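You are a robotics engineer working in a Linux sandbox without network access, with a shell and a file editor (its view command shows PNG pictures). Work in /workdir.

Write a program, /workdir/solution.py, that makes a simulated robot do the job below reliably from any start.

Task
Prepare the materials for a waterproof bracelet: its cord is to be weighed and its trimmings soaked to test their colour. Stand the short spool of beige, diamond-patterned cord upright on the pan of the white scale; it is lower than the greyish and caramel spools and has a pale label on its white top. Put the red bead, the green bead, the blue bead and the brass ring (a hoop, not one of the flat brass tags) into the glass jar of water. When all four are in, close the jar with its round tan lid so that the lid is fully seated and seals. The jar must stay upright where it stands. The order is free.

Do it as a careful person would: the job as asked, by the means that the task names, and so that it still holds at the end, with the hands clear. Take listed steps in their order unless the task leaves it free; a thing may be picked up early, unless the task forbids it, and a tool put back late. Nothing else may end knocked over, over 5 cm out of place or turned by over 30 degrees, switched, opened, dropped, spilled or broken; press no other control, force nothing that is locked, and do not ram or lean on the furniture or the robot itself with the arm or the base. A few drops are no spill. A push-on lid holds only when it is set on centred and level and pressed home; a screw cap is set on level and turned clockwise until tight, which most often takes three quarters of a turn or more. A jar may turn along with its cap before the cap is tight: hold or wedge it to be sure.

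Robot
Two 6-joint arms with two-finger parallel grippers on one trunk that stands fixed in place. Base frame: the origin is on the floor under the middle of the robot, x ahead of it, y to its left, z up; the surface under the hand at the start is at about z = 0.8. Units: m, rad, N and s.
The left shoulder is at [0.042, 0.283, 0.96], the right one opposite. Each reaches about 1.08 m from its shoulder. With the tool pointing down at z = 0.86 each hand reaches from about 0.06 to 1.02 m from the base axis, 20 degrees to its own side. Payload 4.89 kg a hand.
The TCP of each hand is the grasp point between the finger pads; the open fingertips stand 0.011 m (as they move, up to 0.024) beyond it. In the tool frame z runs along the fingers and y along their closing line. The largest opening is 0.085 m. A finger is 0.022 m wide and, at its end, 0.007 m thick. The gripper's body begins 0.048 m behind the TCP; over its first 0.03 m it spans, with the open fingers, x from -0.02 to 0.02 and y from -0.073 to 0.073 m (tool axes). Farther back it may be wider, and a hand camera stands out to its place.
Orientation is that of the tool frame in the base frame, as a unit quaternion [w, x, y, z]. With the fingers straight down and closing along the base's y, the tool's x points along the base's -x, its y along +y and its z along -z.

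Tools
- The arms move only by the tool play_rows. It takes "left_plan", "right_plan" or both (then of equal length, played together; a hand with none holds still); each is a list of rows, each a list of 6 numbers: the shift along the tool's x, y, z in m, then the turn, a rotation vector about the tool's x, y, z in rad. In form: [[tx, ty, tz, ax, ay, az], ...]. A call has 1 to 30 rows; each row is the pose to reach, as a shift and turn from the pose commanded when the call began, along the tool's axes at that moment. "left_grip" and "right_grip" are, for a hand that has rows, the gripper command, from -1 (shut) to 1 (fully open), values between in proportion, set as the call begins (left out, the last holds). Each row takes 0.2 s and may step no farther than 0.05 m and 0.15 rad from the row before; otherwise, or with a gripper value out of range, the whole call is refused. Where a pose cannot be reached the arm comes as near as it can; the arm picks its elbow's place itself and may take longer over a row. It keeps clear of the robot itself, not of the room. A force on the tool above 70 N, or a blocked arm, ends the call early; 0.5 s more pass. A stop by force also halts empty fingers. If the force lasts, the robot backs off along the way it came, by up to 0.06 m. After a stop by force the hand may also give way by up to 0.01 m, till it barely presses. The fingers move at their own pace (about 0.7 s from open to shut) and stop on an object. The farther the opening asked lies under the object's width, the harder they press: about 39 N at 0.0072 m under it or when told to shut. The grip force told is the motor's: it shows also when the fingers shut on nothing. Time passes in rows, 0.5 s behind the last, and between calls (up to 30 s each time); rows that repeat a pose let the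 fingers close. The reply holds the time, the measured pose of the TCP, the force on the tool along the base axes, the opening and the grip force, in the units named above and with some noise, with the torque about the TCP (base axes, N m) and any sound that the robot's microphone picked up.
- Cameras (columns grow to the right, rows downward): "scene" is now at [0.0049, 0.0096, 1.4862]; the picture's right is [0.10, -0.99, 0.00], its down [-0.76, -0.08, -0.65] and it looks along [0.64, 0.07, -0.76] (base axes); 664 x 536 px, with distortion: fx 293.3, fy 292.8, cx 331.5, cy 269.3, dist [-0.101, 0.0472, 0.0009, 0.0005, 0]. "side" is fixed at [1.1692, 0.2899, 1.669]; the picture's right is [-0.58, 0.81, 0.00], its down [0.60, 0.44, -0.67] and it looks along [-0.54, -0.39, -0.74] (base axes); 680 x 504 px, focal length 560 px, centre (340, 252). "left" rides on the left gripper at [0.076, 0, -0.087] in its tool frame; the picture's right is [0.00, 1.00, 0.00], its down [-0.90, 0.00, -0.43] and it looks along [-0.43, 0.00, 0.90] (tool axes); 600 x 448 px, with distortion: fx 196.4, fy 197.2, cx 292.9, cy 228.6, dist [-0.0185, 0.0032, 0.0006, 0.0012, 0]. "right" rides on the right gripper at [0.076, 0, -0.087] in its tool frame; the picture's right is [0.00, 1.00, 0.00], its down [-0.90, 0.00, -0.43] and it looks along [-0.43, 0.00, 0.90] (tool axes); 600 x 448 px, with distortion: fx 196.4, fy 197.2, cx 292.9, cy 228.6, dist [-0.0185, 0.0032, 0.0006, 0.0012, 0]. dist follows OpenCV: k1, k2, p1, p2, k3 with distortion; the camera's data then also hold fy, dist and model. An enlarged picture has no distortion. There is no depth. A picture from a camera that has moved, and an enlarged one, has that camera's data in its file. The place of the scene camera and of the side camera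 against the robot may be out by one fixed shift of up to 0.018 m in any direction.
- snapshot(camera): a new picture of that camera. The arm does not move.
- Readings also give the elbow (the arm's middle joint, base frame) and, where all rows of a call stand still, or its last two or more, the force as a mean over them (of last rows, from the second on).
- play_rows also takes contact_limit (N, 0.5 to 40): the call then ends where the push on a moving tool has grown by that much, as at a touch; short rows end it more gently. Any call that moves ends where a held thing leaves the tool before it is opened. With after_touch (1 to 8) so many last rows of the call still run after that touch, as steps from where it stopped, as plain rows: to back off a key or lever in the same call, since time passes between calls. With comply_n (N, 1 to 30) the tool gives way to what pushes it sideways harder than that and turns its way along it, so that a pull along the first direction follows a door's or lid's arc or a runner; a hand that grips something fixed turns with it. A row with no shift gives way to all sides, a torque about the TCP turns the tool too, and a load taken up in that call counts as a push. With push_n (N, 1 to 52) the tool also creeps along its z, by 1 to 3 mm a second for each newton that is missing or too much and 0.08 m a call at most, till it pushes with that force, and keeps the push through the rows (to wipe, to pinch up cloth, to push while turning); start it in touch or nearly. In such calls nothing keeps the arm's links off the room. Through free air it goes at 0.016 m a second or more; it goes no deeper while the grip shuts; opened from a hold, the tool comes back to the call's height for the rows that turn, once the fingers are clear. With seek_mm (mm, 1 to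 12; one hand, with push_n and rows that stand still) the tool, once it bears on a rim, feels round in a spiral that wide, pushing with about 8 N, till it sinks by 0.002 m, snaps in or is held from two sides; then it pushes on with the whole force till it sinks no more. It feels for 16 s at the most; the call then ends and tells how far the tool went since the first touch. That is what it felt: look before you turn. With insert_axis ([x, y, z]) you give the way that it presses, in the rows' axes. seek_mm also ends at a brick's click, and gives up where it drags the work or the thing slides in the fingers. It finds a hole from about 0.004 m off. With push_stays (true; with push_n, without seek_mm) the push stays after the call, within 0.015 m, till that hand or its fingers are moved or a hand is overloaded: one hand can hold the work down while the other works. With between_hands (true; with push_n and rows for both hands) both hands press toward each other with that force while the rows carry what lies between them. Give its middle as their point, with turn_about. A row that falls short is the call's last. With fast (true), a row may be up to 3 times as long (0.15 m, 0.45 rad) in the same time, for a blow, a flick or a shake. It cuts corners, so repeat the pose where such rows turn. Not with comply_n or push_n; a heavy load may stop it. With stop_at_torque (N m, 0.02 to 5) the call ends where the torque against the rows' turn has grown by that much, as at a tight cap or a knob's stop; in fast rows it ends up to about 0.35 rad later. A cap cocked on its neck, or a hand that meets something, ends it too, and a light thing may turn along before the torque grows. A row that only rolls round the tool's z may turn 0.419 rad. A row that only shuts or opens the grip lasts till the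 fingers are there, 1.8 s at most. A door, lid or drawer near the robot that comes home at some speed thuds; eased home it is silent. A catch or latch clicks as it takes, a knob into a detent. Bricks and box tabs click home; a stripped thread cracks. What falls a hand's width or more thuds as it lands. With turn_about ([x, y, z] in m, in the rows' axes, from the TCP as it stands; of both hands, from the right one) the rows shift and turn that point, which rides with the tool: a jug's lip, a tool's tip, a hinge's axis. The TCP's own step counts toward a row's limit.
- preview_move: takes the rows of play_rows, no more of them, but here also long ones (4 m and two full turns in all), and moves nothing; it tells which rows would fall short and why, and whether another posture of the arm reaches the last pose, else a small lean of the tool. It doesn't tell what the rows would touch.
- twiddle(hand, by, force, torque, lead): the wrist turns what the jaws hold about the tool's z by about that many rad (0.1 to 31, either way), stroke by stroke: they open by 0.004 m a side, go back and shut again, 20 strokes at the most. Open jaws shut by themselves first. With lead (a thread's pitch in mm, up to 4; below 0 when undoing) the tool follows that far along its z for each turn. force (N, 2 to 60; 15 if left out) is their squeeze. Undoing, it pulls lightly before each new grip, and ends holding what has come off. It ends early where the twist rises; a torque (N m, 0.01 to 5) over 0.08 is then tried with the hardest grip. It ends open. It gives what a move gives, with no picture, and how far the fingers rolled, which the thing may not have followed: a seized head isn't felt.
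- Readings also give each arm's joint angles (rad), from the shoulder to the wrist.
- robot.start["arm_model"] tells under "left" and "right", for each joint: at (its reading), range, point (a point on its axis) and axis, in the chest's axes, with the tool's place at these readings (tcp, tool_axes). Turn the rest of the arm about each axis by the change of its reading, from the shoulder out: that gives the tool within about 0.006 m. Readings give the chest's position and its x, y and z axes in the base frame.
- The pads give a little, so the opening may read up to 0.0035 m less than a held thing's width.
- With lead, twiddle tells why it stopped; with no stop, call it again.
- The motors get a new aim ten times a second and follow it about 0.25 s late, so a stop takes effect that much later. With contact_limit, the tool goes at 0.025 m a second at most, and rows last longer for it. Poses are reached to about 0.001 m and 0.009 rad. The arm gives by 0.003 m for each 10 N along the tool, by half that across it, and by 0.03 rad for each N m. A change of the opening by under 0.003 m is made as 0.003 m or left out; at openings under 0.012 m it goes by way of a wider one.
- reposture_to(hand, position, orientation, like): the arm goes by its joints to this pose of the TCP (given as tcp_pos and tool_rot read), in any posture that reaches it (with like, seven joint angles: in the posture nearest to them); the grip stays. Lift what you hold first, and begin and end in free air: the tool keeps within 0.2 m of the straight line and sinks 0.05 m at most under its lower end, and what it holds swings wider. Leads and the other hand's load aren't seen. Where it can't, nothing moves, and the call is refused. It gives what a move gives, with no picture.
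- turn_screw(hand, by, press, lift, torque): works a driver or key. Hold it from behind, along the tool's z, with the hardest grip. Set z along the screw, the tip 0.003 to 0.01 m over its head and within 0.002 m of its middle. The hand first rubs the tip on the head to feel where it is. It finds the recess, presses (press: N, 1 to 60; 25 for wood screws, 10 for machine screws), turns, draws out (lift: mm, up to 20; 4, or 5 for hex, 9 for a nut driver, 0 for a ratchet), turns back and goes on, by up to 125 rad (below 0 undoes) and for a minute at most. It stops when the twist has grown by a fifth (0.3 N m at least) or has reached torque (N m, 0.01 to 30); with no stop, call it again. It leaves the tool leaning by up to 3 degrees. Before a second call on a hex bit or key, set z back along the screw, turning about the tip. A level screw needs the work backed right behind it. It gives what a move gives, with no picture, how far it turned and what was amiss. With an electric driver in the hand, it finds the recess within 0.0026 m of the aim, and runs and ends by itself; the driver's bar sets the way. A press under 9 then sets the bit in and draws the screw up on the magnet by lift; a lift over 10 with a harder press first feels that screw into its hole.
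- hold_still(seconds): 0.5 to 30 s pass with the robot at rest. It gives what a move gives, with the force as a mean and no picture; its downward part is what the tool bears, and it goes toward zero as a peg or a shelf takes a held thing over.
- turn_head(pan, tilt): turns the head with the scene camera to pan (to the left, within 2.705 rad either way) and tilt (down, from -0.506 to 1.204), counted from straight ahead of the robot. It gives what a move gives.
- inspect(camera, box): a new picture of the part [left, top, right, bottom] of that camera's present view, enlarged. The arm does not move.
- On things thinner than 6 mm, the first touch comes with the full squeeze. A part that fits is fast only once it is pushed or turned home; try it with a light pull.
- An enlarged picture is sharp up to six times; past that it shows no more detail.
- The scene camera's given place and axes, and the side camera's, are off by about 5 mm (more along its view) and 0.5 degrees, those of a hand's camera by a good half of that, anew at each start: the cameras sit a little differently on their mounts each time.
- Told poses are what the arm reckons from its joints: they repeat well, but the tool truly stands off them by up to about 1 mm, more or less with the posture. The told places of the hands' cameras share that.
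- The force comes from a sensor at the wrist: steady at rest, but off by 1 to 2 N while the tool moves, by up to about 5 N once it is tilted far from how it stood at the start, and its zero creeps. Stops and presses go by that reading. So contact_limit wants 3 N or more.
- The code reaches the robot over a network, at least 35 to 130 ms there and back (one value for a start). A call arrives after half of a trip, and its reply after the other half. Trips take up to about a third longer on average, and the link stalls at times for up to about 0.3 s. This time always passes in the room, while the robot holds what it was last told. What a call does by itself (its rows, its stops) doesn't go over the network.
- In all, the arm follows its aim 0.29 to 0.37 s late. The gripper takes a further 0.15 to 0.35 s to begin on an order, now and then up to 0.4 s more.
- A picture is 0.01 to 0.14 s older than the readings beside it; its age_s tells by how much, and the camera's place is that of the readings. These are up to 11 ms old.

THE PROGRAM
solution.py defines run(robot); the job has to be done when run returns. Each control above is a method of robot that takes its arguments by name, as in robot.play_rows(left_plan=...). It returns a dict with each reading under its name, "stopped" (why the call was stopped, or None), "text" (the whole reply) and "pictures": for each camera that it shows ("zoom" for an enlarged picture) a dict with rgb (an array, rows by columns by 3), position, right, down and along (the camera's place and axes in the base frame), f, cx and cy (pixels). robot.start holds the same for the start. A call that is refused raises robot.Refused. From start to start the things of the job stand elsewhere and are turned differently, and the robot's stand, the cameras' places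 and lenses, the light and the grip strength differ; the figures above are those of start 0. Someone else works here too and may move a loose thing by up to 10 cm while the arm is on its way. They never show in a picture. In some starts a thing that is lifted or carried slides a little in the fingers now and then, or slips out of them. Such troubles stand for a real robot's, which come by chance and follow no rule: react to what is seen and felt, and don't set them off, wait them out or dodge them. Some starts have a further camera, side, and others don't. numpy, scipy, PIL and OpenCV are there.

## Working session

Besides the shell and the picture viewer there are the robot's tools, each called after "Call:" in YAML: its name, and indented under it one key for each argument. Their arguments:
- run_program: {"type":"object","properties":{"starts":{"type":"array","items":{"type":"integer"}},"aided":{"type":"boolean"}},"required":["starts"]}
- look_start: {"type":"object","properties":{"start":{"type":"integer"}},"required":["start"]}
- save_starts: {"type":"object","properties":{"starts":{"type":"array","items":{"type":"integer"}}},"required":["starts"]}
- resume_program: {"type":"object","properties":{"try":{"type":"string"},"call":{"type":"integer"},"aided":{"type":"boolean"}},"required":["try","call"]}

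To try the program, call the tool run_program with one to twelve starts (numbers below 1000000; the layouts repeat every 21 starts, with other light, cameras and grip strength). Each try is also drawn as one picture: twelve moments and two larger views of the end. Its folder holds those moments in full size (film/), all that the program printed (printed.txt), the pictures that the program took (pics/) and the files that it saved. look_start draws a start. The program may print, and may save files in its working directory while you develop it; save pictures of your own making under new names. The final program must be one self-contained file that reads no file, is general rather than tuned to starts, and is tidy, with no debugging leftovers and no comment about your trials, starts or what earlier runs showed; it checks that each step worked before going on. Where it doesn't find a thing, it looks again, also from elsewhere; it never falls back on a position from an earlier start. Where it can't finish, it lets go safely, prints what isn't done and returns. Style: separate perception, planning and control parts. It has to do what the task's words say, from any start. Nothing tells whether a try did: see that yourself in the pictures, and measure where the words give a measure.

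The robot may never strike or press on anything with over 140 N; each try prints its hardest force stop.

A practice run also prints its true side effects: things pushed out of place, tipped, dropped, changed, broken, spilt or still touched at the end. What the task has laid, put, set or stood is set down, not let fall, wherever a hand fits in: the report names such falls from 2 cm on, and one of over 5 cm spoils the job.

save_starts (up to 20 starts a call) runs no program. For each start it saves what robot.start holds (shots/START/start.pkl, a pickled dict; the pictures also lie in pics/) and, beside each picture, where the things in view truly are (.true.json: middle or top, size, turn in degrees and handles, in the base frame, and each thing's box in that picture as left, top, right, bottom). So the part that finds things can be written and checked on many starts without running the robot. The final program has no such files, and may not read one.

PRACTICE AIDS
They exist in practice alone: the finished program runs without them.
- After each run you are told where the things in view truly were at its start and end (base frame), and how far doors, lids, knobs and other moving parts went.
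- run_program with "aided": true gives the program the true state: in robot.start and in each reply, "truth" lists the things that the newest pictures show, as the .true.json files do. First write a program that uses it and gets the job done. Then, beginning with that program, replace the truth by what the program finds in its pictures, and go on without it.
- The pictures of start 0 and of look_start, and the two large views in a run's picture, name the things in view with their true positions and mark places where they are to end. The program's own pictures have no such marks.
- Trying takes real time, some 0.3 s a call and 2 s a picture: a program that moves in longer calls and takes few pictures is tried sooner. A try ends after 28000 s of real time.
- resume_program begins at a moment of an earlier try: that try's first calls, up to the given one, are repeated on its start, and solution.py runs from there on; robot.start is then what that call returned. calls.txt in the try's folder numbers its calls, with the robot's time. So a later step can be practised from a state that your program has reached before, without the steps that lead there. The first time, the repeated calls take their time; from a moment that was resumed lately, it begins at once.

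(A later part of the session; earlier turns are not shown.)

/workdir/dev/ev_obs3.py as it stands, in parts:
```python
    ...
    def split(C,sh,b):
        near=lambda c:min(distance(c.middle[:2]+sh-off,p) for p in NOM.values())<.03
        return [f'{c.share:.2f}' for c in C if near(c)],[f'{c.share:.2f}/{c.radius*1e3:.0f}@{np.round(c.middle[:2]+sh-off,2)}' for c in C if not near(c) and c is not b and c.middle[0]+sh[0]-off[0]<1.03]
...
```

Call:
run_program:
  starts: [245,246,247,248,249,250,251,252,254,255]

```text
start 245: the program ran to its end; ended at 529 s after 263 calls; force stops 0; side effects: none; picture: runs/044_start245/film.png
truly, at the start (base frame, m): beige diamond cord spool middle [0.867, 0.055, 0.843], turned 14.0 degrees; scale pan top [0.828, -0.325, 0.844], turned -90.0 degrees; red bead middle [0.38, 0.066, 0.808], turned 134.0 degrees; glass storage jar middle [0.571, -0.091, 0.857], turned 104.0 degrees; green bead middle [0.45, 0.21, 0.808], turned -127.0 degrees; blue bead middle [0.512, 0.221, 0.808], turned 67.0 degrees; brass lead ring middle [0.676, -0.179, 0.802], turned 39.0 degrees; scale's ON key middle [0.713, -0.335, 0.838], slid to -0.0 (shut 0.0, open 0.004); scale's ZERO key middle [0.713, -0.363, 0.838], slid to -0.0 (shut 0.0, open 0.004); scale's gram and metre key middle [0.713, -0.391, 0.838], slid to -0.0 (shut 0.0, open 0.004); lid middle [0.55, -0.23, 0.813], turned -90.0 degrees; pink camouflage cord spool middle [0.728, 0.168, 0.859], turned -63.0 degrees; scale pan middle [0.828, -0.325, 0.841], slid to -0.0 (shut -0.002, open 0.008); cord scale middle [0.795, -0.325, 0.815], turned -90.0 degrees; white cord spool middle [0.747, 0.316, 0.856], turned -90.0 degrees; sealer's wire guard middle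 [0.797, -0.575, 0.882], turned to -0.0 degrees (shut 0.0, open 105.0)
truly, at the end (base frame, m): beige diamond cord spool middle [0.83, -0.326, 0.887], turned 14.0 degrees; scale pan top [0.828, -0.325, 0.844], turned -90.0 degrees; red bead middle [0.566, -0.12, 0.813], turned 116.0 degrees; glass storage jar middle [0.571, -0.091, 0.857], turned 104.0 degrees; green bead middle [0.583, -0.058, 0.813], turned -124.0 degrees; blue bead middle [0.598, -0.114, 0.813], turned 72.0 degrees; brass lead ring middle [0.57, -0.092, 0.807], turned 36.0 degrees; sealer's switch middle [0.732, -0.604, 0.858], slid to 0.0 (shut 0.0, open 0.016); sealer's wire guard middle [0.797, -0.575, 0.882], turned to -0.0 degrees (shut 0.0, open 105.0); scale's gram and metre key middle [0.713, -0.391, 0.838], slid to -0.0 (shut 0.0, open 0.004)
truly, parts that move: scale's ON key slides from 0 (shut) to 4 (open) mm: -0 at the start, -0 to -0 on the way, -0 at the end; scale's ZERO key slides from 0 (shut) to 4 (open) mm: -0 at the start, -0 to -0 on the way, -0 at the end; scale's gram and metre key slides from 0 (shut) to 4 (open) mm: -0 at the start, -0 to -0 on the way, -0 at the end; scale pan slides from -2 (shut) to 8 (open) mm: -0 at the start, -0 to 0.6 on the way, 0.4 at the end; sealer's wire guard turns from 0 (shut) to 105 (open) degrees: -0 at the start, -0 to -0 on the way, -0 at the end; sealer's switch slides from 0 (shut) to 16 (open) mm: 0 at the start, 0 to 0 on the way, 0 at the end; jig's thumb screw turns from 0 (shut) to 90 (open) degrees: 0 at the start, 0 to 0 on the way, 0 at the end; jig's sliding post slides from 0 (shut) to 80 (open) mm: 0 at the start, 0 to 0 on the way, 0 at the end
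All done.

start 246: the program ran to its end; ended at 505 s after 253 calls; force stops 0; side effects: none; picture: runs/044_start246/film.png
truly, at the start (base frame, m): beige diamond cord spool middle [0.876, 0.049, 0.843], turned 70.0 degrees; scale pan top [0.828, -0.325, 0.844], turned -90.0 degrees; red bead middle [0.428, 0.095, 0.808], turned 124.0 degrees; glass storage jar middle [0.675, -0.042, 0.857], turned 19.0 degrees; green bead middle [0.523, 0.148, 0.808], turned 52.0 degrees; blue bead middle [0.497, -0.145, 0.808], turned -140.0 degrees; brass lead ring middle [0.406, -0.09, 0.802], turned 17.0 degrees; scale's ON key middle [0.713, -0.335, 0.838], slid to -0.0 (shut 0.0, open 0.004); scale's ZERO key middle [0.713, -0.363, 0.838], slid to -0.0 (shut 0.0, open 0.004); lid middle [0.55, -0.23, 0.813], turned -90.0 degrees; scale's gram and metre key middle [0.713, -0.391, 0.838], slid to -0.0 (shut 0.0, open 0.004); scale pan middle [0.828, -0.325, 0.841], slid to -0.0 (shut -0.002, open 0.008); cord scale middle [0.795, -0.325, 0.815], turned -90.0 degrees; sealer's wire guard middle [0.797, -0.575, 0.882], turned to -0.0 degrees (shut 0.0, open 105.0); pink camouflage cord spool middle [0.728, 0.168, 0.859], turned -63.0 degrees; sealer's switch middle [0.732, -0.604, 0.858], slid to 0.0 (shut 0.0, open 0.016)
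truly, at the end (base frame, m): beige diamond cord spool middle [0.83, -0.325, 0.887], turned 70.0 degrees; scale pan top [0.828, -0.325, 0.844], turned -90.0 degrees; red bead middle [0.651, -0.069, 0.815], turned 41.0 degrees; glass storage jar middle [0.675, -0.042, 0.857], turned 19.0 degrees; green bead middle [0.673, -0.078, 0.815], turned 156.0 degrees; blue bead middle [0.676, -0.045, 0.815], turned -90.0 degrees; brass lead ring middle [0.676, -0.043, 0.807], turned -1.0 degrees; sealer's switch middle [0.732, -0.604, 0.858], slid to 0.0 (shut 0.0, open 0.016); sealer's wire guard middle [0.797, -0.575, 0.882], turned to -0.0 degrees (shut 0.0, open 105.0); scale's gram and metre key middle [0.713, -0.391, 0.838], slid to -0.0 (shut 0.0, open 0.004)
truly, parts that move: scale's ON key slides from 0 (shut) to 4 (open) mm: -0 at the start, -0 to -0 on the way, -0 at the end; scale's ZERO key slides from 0 (shut) to 4 (open) mm: -0 at the start, -0 to -0 on the way, -0 at the end; scale's gram and metre key slides from 0 (shut) to 4 (open) mm: -0 at the start, -0 to -0 on the way, -0 at the end; scale pan slides from -2 (shut) to 8 (open) mm: -0 at the start, -0 to 0.4 on the way, 0.4 at the end; sealer's wire guard turns from 0 (shut) to 105 (open) degrees: -0 at the start, -0 to -0 on the way, -0 at the end; sealer's switch slides from 0 (shut) to 16 (open) mm: 0 at the start, 0 to 0 on the way, 0 at the end; jig's thumb screw turns from 0 (shut) to 90 (open) degrees: 0 at the start, 0 to 0 on the way, 0 at the end; jig's sliding post slides from 0 (shut) to 80 (open) mm: 0 at the start, 0 to 0 on the way, 0 at the end
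All done.

start 247: the program ran to its end; ended at 554 s after 262 calls; force stops 0; side effects: none; picture: runs/044_start247/film.png
truly, at the start (base frame, m): beige diamond cord spool middle [0.869, 0.127, 0.843], turned 90.0 degrees; scale pan top [0.829, -0.275, 0.844], turned -90.0 degrees; red bead middle [0.542, 0.231, 0.808], turned 148.0 degrees; glass storage jar middle [0.808, -0.103, 0.857], turned -8.0 degrees; green bead middle [0.534, 0.373, 0.808], turned -43.0 degrees; blue bead middle [0.612, 0.108, 0.808], turned 37.0 degrees; brass lead ring middle [0.414, 0.003, 0.802], turned 152.0 degrees; lid middle [0.55, -0.18, 0.813], turned -90.0 degrees; pink camouflage cord spool middle [0.728, 0.218, 0.859], turned -63.0 degrees; scale's ON key middle [0.713, -0.285, 0.838], slid to -0.0 (shut 0.0, open 0.004); white cord spool middle [0.747, 0.366, 0.856], turned -90.0 degrees; scale's ZERO key middle [0.713, -0.313, 0.838], slid to -0.0 (shut 0.0, open 0.004); scale's gram and metre key middle [0.713, -0.341, 0.838], slid to -0.0 (shut 0.0, open 0.004); pink camouflage cord end middle [0.784, 0.222, 0.804]
truly, at the end (base frame, m): beige diamond cord spool middle [0.827, -0.275, 0.887], turned 91.0 degrees; scale pan top [0.829, -0.275, 0.844], turned -90.0 degrees; red bead middle [0.772, -0.098, 0.815], turned 75.0 degrees; glass storage jar middle [0.808, -0.103, 0.857], turned -8.0 degrees; green bead middle [0.79, -0.126, 0.815], turned -21.0 degrees; blue bead middle [0.827, -0.133, 0.813], turned -148.0 degrees; brass lead ring middle [0.807, -0.111, 0.807], turned -117.0 degrees; sealer's switch middle [0.732, -0.554, 0.858], slid to 0.0 (shut 0.0, open 0.016); sealer's wire guard middle [0.798, -0.525, 0.882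], turned to -0.0 degrees (shut 0.0, open 105.0); press ram middle [0.795, -0.77, 0.93], slid to 0.0 (shut -0.001, open 0.024)
truly, parts that move: scale's ON key slides from 0 (shut) to 4 (open) mm: -0 at the start, -0 to -0 on the way, -0 at the end; scale's ZERO key slides from 0 (shut) to 4 (open) mm: -0 at the start, -0 to -0 on the way, -0 at the end; scale's gram and metre key slides from 0 (shut) to 4 (open) mm: -0 at the start, -0 to -0 on the way, -0 at the end; sealer's switch slides from 0 (shut) to 16 (open) mm: 0 at the start, 0 to 0 on the way, 0 at the end; press lever turns from 0 (shut) to 72 (open) degrees: -0 at the start, -0 to -0 on the way, -0 at the end; sealer's wire guard turns from 0 (shut) to 105 (open) degrees: -0 at the start, -0 to -0 on the way, -0 at the end; press ram slides from -1 (shut) to 24 (open) mm: 0 at the start, 0 to 0 on the way, 0 at the end; scale pan slides from -2 (shut) to 8 (open) mm: -0 at the start, -0 to 0.5 on the way, 0.4 at the end
All done.

start 248: the program ran to its end; ended at 518 s after 257 calls; force stops 0; side effects: none; picture: runs/044_start248/film.png
truly, at the start (base frame, m): beige diamond cord spool middle [0.975, 0.005, 0.843], turned 48.0 degrees; scale pan top [0.929, -0.375, 0.844], turned -90.0 degrees; red bead middle [0.661, 0.119, 0.808], turned -54.0 degrees; glass storage jar middle [0.781, -0.12, 0.857], turned 116.0 degrees; green bead middle [0.679, 0.007, 0.808], turned -35.0 degrees; blue bead middle [0.485, -0.082, 0.808], turned 12.0 degrees; brass lead ring middle [0.602, -0.1, 0.802], turned 133.0 degrees; pink camouflage cord spool middle [0.828, 0.118, 0.859], turned -63.0 degrees; lid middle [0.65, -0.28, 0.813], turned -90.0 degrees
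truly, at the end (base frame, m): beige diamond cord spool middle [0.932, -0.375, 0.887], turned 49.0 degrees; scale pan top [0.929, -0.375, 0.844], turned -90.0 degrees; red bead middle [0.794, -0.101, 0.815], turned -59.0 degrees; glass storage jar middle [0.781, -0.12, 0.857], turned 116.0 degrees; green bead middle [0.751, -0.135, 0.815], turned 27.0 degrees; blue bead middle [0.764, -0.093, 0.813], turned 117.0 degrees; brass lead ring middle [0.781, -0.12, 0.807], turned 129.0 degrees
truly, parts that move: scale's ON key slides from 0 (shut) to 4 (open) mm: -0 at the start, -0 to -0 on the way, -0 at the end; scale's ZERO key slides from 0 (shut) to 4 (open) mm: -0 at the start, -0 to -0 on the way, -0 at the end; scale's gram and metre key slides from 0 (shut) to 4 (open) mm: -0 at the start, -0 to -0 on the way, -0 at the end; scale pan slides from -2 (shut) to 8 (open) mm: -0 at the start, -0 to 0.5 on the way, 0.4 at the end; sealer's wire guard turns from 0 (shut) to 105 (open) degrees: -0 at the start, -0 to -0 on the way, -0 at the end; sealer's switch slides from 0 (shut) to 16 (open) mm: 0 at the start, 0 to 0 on the way, 0 at the end; jig's thumb screw turns from 0 (shut) to 90 (open) degrees: 0 at the start, 0 to 0 on the way, 0 at the end; jig's sliding post slides from 0 (shut) to 80 (open) mm: 0 at the start, 0 to 0 on the way, 0 at the end
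All done.

start 249: the program ran to its end; ended at 447 s after 250 calls; force stops 0; side effects: none; picture: runs/044_start249/film.png
truly, at the start (base frame, m): beige diamond cord spool middle [0.88, 0.017, 0.843], turned 72.0 degrees; scale pan top [0.829, -0.375, 0.844], turned -90.0 degrees; red bead middle [0.493, -0.153, 0.808], turned 89.0 degrees; glass storage jar middle [0.492, -0.027, 0.857], turned 78.0 degrees; green bead middle [0.613, -0.041, 0.808], turned -120.0 degrees; blue bead middle [0.704, -0.01, 0.808], turned -66.0 degrees; brass lead ring middle [0.413, -0.306, 0.802], turned 123.0 degrees; pink camouflage cord spool middle [0.728, 0.118, 0.859], turned -63.0 degrees; white cord spool middle [0.747, 0.266, 0.856], turned -90.0 degrees; pink camouflage cord end middle [0.784, 0.122, 0.804]; lid middle [0.55, -0.28, 0.813], turned -90.0 degrees; scale's ON key middle [0.713, -0.385, 0.838], slid to -0.0 (shut 0.0, open 0.004); scale's ZERO key middle [0.713, -0.413, 0.838], slid to -0.0 (shut 0.0, open 0.004); scale's gram and metre key middle [0.713, -0.441, 0.838], slid to -0.0 (shut 0.0, open 0.004)
truly, at the end (base frame, m): beige diamond cord spool middle [0.831, -0.377, 0.887], turned 72.0 degrees; scale pan top [0.828, -0.375, 0.844], turned -90.0 degrees; red bead middle [0.491, -0.063, 0.815], turned -119.0 degrees; glass storage jar middle [0.492, -0.027, 0.857], turned 78.0 degrees; green bead middle [0.485, -0.019, 0.817], turned -151.0 degrees; blue bead middle [0.475, -0.053, 0.813], turned -60.0 degrees; brass lead ring middle [0.493, -0.028, 0.807], turned 129.0 degrees; sealer's switch middle [0.732, -0.654, 0.858], slid to 0.0 (shut 0.0, open 0.016); scale's gram and metre key middle [0.713, -0.441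, 0.838], slid to -0.0 (shut 0.0, open 0.004); sealer's wire guard middle [0.798, -0.625, 0.882], turned to -0.0 degrees (shut 0.0, open 105.0); scale's ZERO key middle [0.713, -0.413, 0.838], slid to -0.0 (shut 0.0, open 0.004); scale's ON key middle [0.713, -0.385, 0.838], slid to -0.0 (shut 0.0, open 0.004)
truly, parts that move: scale's ON key slides from 0 (shut) to 4 (open) mm: -0 at the start, -0 to -0 on the way, -0 at the end; scale's ZERO key slides from 0 (shut) to 4 (open) mm: -0 at the start, -0 to -0 on the way, -0 at the end; scale's gram and metre key slides from 0 (shut) to 4 (open) mm: -0 at the start, -0 to -0 on the way, -0 at the end; sealer's switch slides from 0 (shut) to 16 (open) mm: 0 at the start, 0 to 0 on the way, 0 at the end; sealer's wire guard turns from 0 (shut) to 105 (open) degrees: -0 at the start, -0 to -0 on the way, -0 at the end; scale pan slides from -2 (shut) to 8 (open) mm: -0 at the start, -0 to 0.6 on the way, 0.4 at the end; jig's thumb screw turns from 0 (shut) to 90 (open) degrees: 0 at the start, 0 to 0 on the way, 0 at the end; jig's sliding post slides from 0 (shut) to 80 (open) mm: 0 at the start, 0 to 0 on the way, 0 at the end
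All done.

start 250: the program ran to its end; ended at 651 s after 339 calls; force stops 0; side effects: none; picture: runs/044_start250/film.png
truly, at the start (base frame, m): beige diamond cord spool middle [0.921, 0.109, 0.843], turned -81.0 degrees; scale pan top [0.878, -0.325, 0.844], turned -90.0 degrees; red bead middle [0.57, 0.13, 0.808], turned -90.0 degrees; glass storage jar middle [0.65, -0.05, 0.857], turned -90.0 degrees; green bead middle [0.59, 0.23, 0.808], turned -90.0 degrees; blue bead middle [0.53, 0.03, 0.808], turned -90.0 degrees; brass lead ring middle [0.52, -0.11, 0.802], turned -90.0 degrees; lid middle [0.6, -0.23, 0.813], turned -90.0 degrees; scale's ON key middle [0.763, -0.335, 0.838], slid to -0.0 (shut 0.0, open 0.004); scale's ZERO key middle [0.763, -0.363, 0.838], slid to -0.0 (shut 0.0, open 0.004); scale's gram and metre key middle [0.763, -0.391, 0.838], slid to -0.0 (shut 0.0, open 0.004); pink camouflage cord spool middle [0.778, 0.168, 0.859], turned -63.0 degrees; cord scale middle [0.845, -0.325, 0.815], turned -90.0 degrees; scale pan middle [0.878, -0.325, 0.841], slid to -0.0 (shut -0.002, open 0.008); white cord spool middle [0.797, 0.316, 0.856], turned -90.0 degrees
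truly, at the end (base frame, m): beige diamond cord spool middle [0.882, -0.322, 0.887], turned -79.0 degrees; scale pan top [0.878, -0.325, 0.844], turned -90.0 degrees; red bead middle [0.668, -0.039, 0.813], turned -133.0 degrees; glass storage jar middle [0.65, -0.05, 0.857], turned -90.0 degrees; green bead middle [0.618, -0.066, 0.813], turned -69.0 degrees; blue bead middle [0.649, -0.052, 0.813], turned -91.0 degrees; brass lead ring middle [0.648, -0.05, 0.807], turned -96.0 degrees; sealer's switch middle [0.782, -0.604, 0.858], slid to 0.0 (shut 0.0, open 0.016)
truly, parts that move: scale's ON key slides from 0 (shut) to 4 (open) mm: -0 at the start, -0 to -0 on the way, -0 at the end; scale's ZERO key slides from 0 (shut) to 4 (open) mm: -0 at the start, -0 to -0 on the way, -0 at the end; scale's gram and metre key slides from 0 (shut) to 4 (open) mm: -0 at the start, -0 to -0 on the way, -0 at the end; scale pan slides from -2 (shut) to 8 (open) mm: -0 at the start, -0 to 0.7 on the way, 0.4 at the end; sealer's switch slides from 0 (shut) to 16 (open) mm: 0 at the start, 0 to 0 on the way, 0 at the end; sealer's wire guard turns from 0 (shut) to 105 (open) degrees: -0 at the start, -0 to -0 on the way, -0 at the end; jig's thumb screw turns from 0 (shut) to 90 (open) degrees: 0 at the start, 0 to 0 on the way, 0 at the end; jig's sliding post slides from 0 (shut) to 80 (open) mm: 0 at the start, 0 to 0 on the way, 0 at the end
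spool on the scale: stopped in row 18 (right hand): the held thing left the tool; the commanded pose is now the measured one
spool on the scale: stopped in row 8 (right hand): the held thing left the tool; the commanded pose is now the measured one
green bead in the jar: the fingers did not close on it
All done.

start 251: the program ran to its end; ended at 537 s after 266 calls; force stops 0; side effects: none; picture: runs/044_start251/film.png
truly, at the start (base frame, m): beige diamond cord spool middle [0.942, 0.123, 0.843], turned -98.0 degrees; scale pan top [0.878, -0.275, 0.844], turned -90.0 degrees; red bead middle [0.565, 0.248, 0.808], turned 132.0 degrees; glass storage jar middle [0.751, -0.01, 0.857], turned 37.0 degrees; green bead middle [0.454, 0.141, 0.808], turned 89.0 degrees; blue bead middle [0.626, 0.189, 0.808], turned 77.0 degrees; brass lead ring middle [0.546, -0.086, 0.802], turned 137.0 degrees; white cord spool middle [0.797, 0.366, 0.856], turned -90.0 degrees; pink camouflage cord spool middle [0.778, 0.218, 0.859], turned -63.0 degrees; lid middle [0.6, -0.18, 0.813], turned -90.0 degrees; pink camouflage cord end middle [0.834, 0.222, 0.804]
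truly, at the end (base frame, m): beige diamond cord spool middle [0.878, -0.276, 0.887], turned -98.0 degrees; scale pan top [0.878, -0.275, 0.844], turned -90.0 degrees; red bead middle [0.774, -0.036, 0.813], turned 24.0 degrees; glass storage jar middle [0.751, -0.011, 0.857], turned 37.0 degrees; green bead middle [0.778, 0.004, 0.813], turned 158.0 degrees; blue bead middle [0.752, -0.011, 0.815], turned 66.0 degrees; brass lead ring middle [0.751, -0.011, 0.807], turned 127.0 degrees; sealer's switch middle [0.782, -0.554, 0.858], slid to 0.0 (shut 0.0, open 0.016)
truly, parts that move: sealer's switch slides from 0 (shut) to 16 (open) mm: 0 at the start, 0 to 0 on the way, 0 at the end; scale's ON key slides from 0 (shut) to 4 (open) mm: -0 at the start, -0 to -0 on the way, -0 at the end; scale's ZERO key slides from 0 (shut) to 4 (open) mm: -0 at the start, -0 to -0 on the way, -0 at the end; scale's gram and metre key slides from 0 (shut) to 4 (open) mm: -0 at the start, -0 to -0 on the way, -0 at the end; scale pan slides from -2 (shut) to 8 (open) mm: -0 at the start, -0 to 0.7 on the way, 0.4 at the end; sealer's wire guard turns from 0 (shut) to 105 (open) degrees: -0 at the start, -0 to -0 on the way, -0 at the end; jig's thumb screw turns from 0 (shut) to 90 (open) degrees: 0 at the start, 0 to 0 on the way, 0 at the end; jig's sliding post slides from 0 (shut) to 80 (open) mm: 0 at the start, 0 to 0 on the way, 0 at the end
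All done.

start 252: the program ran to its end; ended at 542 s after 265 calls; force stops 0; side effects: none; picture: runs/044_start252/film.png
truly, at the start (base frame, m): beige diamond cord spool middle [0.932, 0.063, 0.843], turned 60.0 degrees; scale pan top [0.878, -0.325, 0.844], turned -90.0 degrees; red bead middle [0.643, 0.202, 0.808], turned 12.0 degrees; glass storage jar middle [0.802, -0.097, 0.857], turned -65.0 degrees; green bead middle [0.591, 0.26, 0.808], turned -47.0 degrees; blue bead middle [0.586, -0.125, 0.808], turned -160.0 degrees; brass lead ring middle [0.499, -0.134, 0.802], turned 22.0 degrees; scale's ZERO key middle [0.763, -0.363, 0.838], slid to -0.0 (shut 0.0, open 0.004); scale's gram and metre key middle [0.763, -0.391, 0.838], slid to -0.0 (shut 0.0, open 0.004); scale's ON key middle [0.763, -0.335, 0.838], slid to -0.0 (shut 0.0, open 0.004); lid middle [0.6, -0.23, 0.813], turned -90.0 degrees; sealer's switch middle [0.782, -0.604, 0.858], slid to 0.0 (shut 0.0, open 0.016); cord scale middle [0.845, -0.325, 0.815], turned -90.0 degrees; sealer's wire guard middle [0.847, -0.575, 0.882], turned to -0.0 degrees (shut 0.0, open 105.0); scale pan middle [0.878, -0.325, 0.841], slid to -0.0 (shut -0.002, open 0.008)
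truly, at the end (base frame, m): beige diamond cord spool middle [0.881, -0.327, 0.887], turned 40.0 degrees; scale pan top [0.878, -0.325, 0.844], turned -90.0 degrees; red bead middle [0.792, -0.063, 0.813], turned 136.0 degrees; glass storage jar middle [0.802, -0.097, 0.857], turned -65.0 degrees; green bead middle [0.802, -0.125, 0.813], turned 29.0 degrees; blue bead middle [0.834, -0.109, 0.813], turned 157.0 degrees; brass lead ring middle [0.802, -0.098, 0.807], turned 27.0 degrees; sealer's switch middle [0.782, -0.604, 0.858], slid to 0.0 (shut 0.0, open 0.016)
truly, parts that move: scale's ZERO key slides from 0 (shut) to 4 (open) mm: -0 at the start, -0 to -0 on the way, -0 at the end; scale's gram and metre key slides from 0 (shut) to 4 (open) mm: -0 at the start, -0 to -0 on the way, -0 at the end; scale's ON key slides from 0 (shut) to 4 (open) mm: -0 at the start, -0 to -0 on the way, -0 at the end; sealer's switch slides from 0 (shut) to 16 (open) mm: 0 at the start, 0 to 0 on the way, 0 at the end; sealer's wire guard turns from 0 (shut) to 105 (open) degrees: -0 at the start, -0 to -0 on the way, -0 at the end; scale pan slides from -2 (shut) to 8 (open) mm: -0 at the start, -0 to 0.5 on the way, 0.4 at the end; jig's thumb screw turns from 0 (shut) to 90 (open) degrees: 0 at the start, 0 to 0 on the way, 0 at the end; jig's sliding post slides from 0 (shut) to 80 (open) mm: 0 at the start, 0 to 0 on the way, 0 at the end
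All done.

start 254: the program ran to its end; ended at 567 s after 281 calls; force stops 0; side effects: none; picture: runs/044_start254/film.png
truly, at the start (base frame, m): beige diamond cord spool middle [0.922, 0.085, 0.843], turned -82.0 degrees; scale pan top [0.878, -0.325, 0.844], turned -90.0 degrees; red bead middle [0.518, 0.247, 0.808], turned 68.0 degrees; glass storage jar middle [0.566, -0.106, 0.857], turned -96.0 degrees; green bead middle [0.547, 0.069, 0.808], turned 98.0 degrees; blue bead middle [0.543, 0.166, 0.808], turned -20.0 degrees; brass lead ring middle [0.676, 0.072, 0.802], turned -65.0 degrees; lid middle [0.6, -0.23, 0.813], turned -90.0 degrees; scale's ON key middle [0.763, -0.335, 0.838], slid to -0.0 (shut 0.0, open 0.004); scale's ZERO key middle [0.763, -0.363, 0.838], slid to -0.0 (shut 0.0, open 0.004); scale's gram and metre key middle [0.763, -0.391, 0.838], slid to -0.0 (shut 0.0, open 0.004); pink camouflage cord spool middle [0.778, 0.168, 0.859], turned -63.0 degrees; white cord spool middle [0.797, 0.316, 0.856], turned -90.0 degrees
truly, at the end (base frame, m): beige diamond cord spool middle [0.876, -0.326, 0.887], turned -81.0 degrees; scale pan top [0.878, -0.325, 0.844], turned -90.0 degrees; red bead middle [0.545, -0.1, 0.815], turned 43.0 degrees; glass storage jar middle [0.566, -0.106, 0.857], turned -96.0 degrees; green bead middle [0.548, -0.076, 0.815], turned -24.0 degrees; blue bead middle [0.565, -0.105, 0.815], turned -8.0 degrees; brass lead ring middle [0.567, -0.106, 0.807], turned -68.0 degrees; sealer's switch middle [0.782, -0.604, 0.858], slid to 0.0 (shut 0.0, open 0.016)
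truly, parts that move: scale's ON key slides from 0 (shut) to 4 (open) mm: -0 at the start, -0 to -0 on the way, -0 at the end; scale's ZERO key slides from 0 (shut) to 4 (open) mm: -0 at the start, -0 to -0 on the way, -0 at the end; scale's gram and metre key slides from 0 (shut) to 4 (open) mm: -0 at the start, -0 to -0 on the way, -0 at the end; sealer's switch slides from 0 (shut) to 16 (open) mm: 0 at the start, 0 to 0 on the way, 0 at the end; scale pan slides from -2 (shut) to 8 (open) mm: -0 at the start, -0 to 0.4 on the way, 0.4 at the end; sealer's wire guard turns from 0 (shut) to 105 (open) degrees: -0 at the start, -0 to -0 on the way, -0 at the end; jig's thumb screw turns from 0 (shut) to 90 (open) degrees: 0 at the start, 0 to 0 on the way, 0 at the end; jig's sliding post slides from 0 (shut) to 80 (open) mm: 0 at the start, 0 to 0 on the way, 0 at the end
red bead in the jar: the red bead is no longer where it was
All done.

start 255: the program ran to its end; ended at 648 s after 302 calls; force stops 0; side effects: none; picture: runs/044_start255/film.png
truly, at the start (base frame, m): beige diamond cord spool middle [0.871, 0.059, 0.843], turned -81.0 degrees; scale pan top [0.828, -0.375, 0.844], turned -90.0 degrees; red bead middle [0.636, 0.158, 0.808], turned -76.0 degrees; glass storage jar middle [0.73, -0.135, 0.857], turned 110.0 degrees; green bead middle [0.476, 0.319, 0.808], turned -138.0 degrees; blue bead middle [0.391, 0.084, 0.808], turned 99.0 degrees; brass lead ring middle [0.405, -0.162, 0.802], turned -102.0 degrees; pink camouflage cord spool middle [0.728, 0.118, 0.859], turned -63.0 degrees; white cord spool middle [0.747, 0.266, 0.856], turned -90.0 degrees; lid middle [0.55, -0.28, 0.813], turned -90.0 degrees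; pink camouflage cord end middle [0.784, 0.122, 0.804]; scale's ON key middle [0.713, -0.385, 0.838], slid to -0.0 (shut 0.0, open 0.004); fuchsia cord spool middle [0.891, 0.301, 0.843], turned -52.0 degrees; scale's ZERO key middle [0.713, -0.413, 0.838], slid to -0.0 (shut 0.0, open 0.004)
truly, at the end (base frame, m): beige diamond cord spool middle [0.83, -0.375, 0.887], turned -79.0 degrees; scale pan top [0.828, -0.375, 0.844], turned -90.0 degrees; red bead middle [0.725, -0.101, 0.815], turned 103.0 degrees; glass storage jar middle [0.73, -0.135, 0.857], turned 110.0 degrees; green bead middle [0.698, -0.12, 0.813], turned -139.0 degrees; blue bead middle [0.733, -0.136, 0.815], turned 83.0 degrees; brass lead ring middle [0.731, -0.135, 0.807], turned -97.0 degrees; sealer's switch middle [0.732, -0.654, 0.858], slid to 0.0 (shut 0.0, open 0.016); scale's gram and metre key middle [0.713, -0.441, 0.838], slid to -0.0 (shut 0.0, open 0.004); sealer's wire guard middle [0.797, -0.625, 0.882], turned to -0.0 degrees (shut 0.0, open 105.0); scale's ZERO key middle [0.713, -0.413, 0.838], slid to -0.0 (shut 0.0, open 0.004)
truly, parts that move: scale's ON key slides from 0 (shut) to 4 (open) mm: -0 at the start, -0 to -0 on the way, -0 at the end; scale's ZERO key slides from 0 (shut) to 4 (open) mm: -0 at the start, -0 to -0 on the way, -0 at the end; sealer's switch slides from 0 (shut) to 16 (open) mm: 0 at the start, 0 to 0 on the way, 0 at the end; scale's gram and metre key slides from 0 (shut) to 4 (open) mm: -0 at the start, -0 to -0 on the way, -0 at the end; sealer's wire guard turns from 0 (shut) to 105 (open) degrees: -0 at the start, -0 to -0 on the way, -0 at the end; scale pan slides from -2 (shut) to 8 (open) mm: -0 at the start, -0 to 0.4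 on the way, 0.4 at the end; jig's thumb screw turns from 0 (shut) to 90 (open) degrees: 0 at the start, 0 to 0 on the way, 0 at the end; jig's sliding post slides from 0 (shut) to 80 (open) mm: 0 at the start, 0 to 0 on the way, 0 at the end
spool on the scale: stopped in row 13 (right hand): the held thing left the tool; the commanded pose is now the measured one
green bead in the jar: the fingers did not close on it
All done.
```

```bash
cd /workdir; python3 - <<'E'
import cv2,glob,numpy as np,json
rows=[]
for d in sorted(glob.glob('runs/044_*')):
    F=[f for f in sorted(glob.glob(d+'/pics/*.png'),key=lambda f:int(f.split('/')[-1].split('_')[0])) if '/000_' not in f]
    last=cv2.imread(sorted(glob.glob(d+'/film/*.png'))[-1])
    a=cv2.resize(last[90:240,220:445],(300,200),interpolation=cv2.INTER_CUBIC)
    cv2.putText(a,d[-3:],(4,18),0,.6,(0,255,255),2)
    ims=[a]+[cv2.resize(cv2.imread(F[k]),(200,200),interpolation=cv2.INTER_AREA) for k in(-5,-3)]
    rows.append(np.hstack(ims))
cv2.imwrite('/tmp/a.png',np.vstack([np.hstack(rows[i:i+2]) for i in range(0,10,2)]))
E
md5sum solution.py runs/044_start255/solution.py; grep -n "open(\|import \|truth\|pickle" solution.py; grep -n -i "trial\|start [0-9]\|debug\|TODO\|earlier" solution.py; sed -n 1,22p solution.py
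```

```text
19d630c5d79d6f28a00a4729b7a18507  solution.py
19d630c5d79d6f28a00a4729b7a18507  runs/044_start255/solution.py
6:import collections
7:import copy
8:import itertools
10:import cv2
11:import numpy as np
12:from scipy import interpolate, ndimage, optimize
13:from scipy.spatial.transform import Rotation
"""Stand the beige spool on the scale, put three beads and a ring into the jar, close the jar.

Parts: geometry, perception (pictures to places), planning (places to poses),
control (poses to robot calls) and the job itself.  Units are m, rad and N, in the base frame.
"""
import collections
import copy
import itertools

import cv2
import numpy as np
from scipy import interpolate, ndimage, optimize
from scipy.spatial.transform import Rotation

HANDS = ("left", "right")
SIDE = {"left": 1.0, "right": -1.0}
UP = np.array([0.0, 0.0, 1.0])

SPOOL, SCALE, JAR, LID, RING = "beige spool", "scale", "jar", "lid", "brass ring"
BEADS = ("red bead", "green bead", "blue bead")

# Sizes of the things of the job; heights are those of their tops in the base frame.
```

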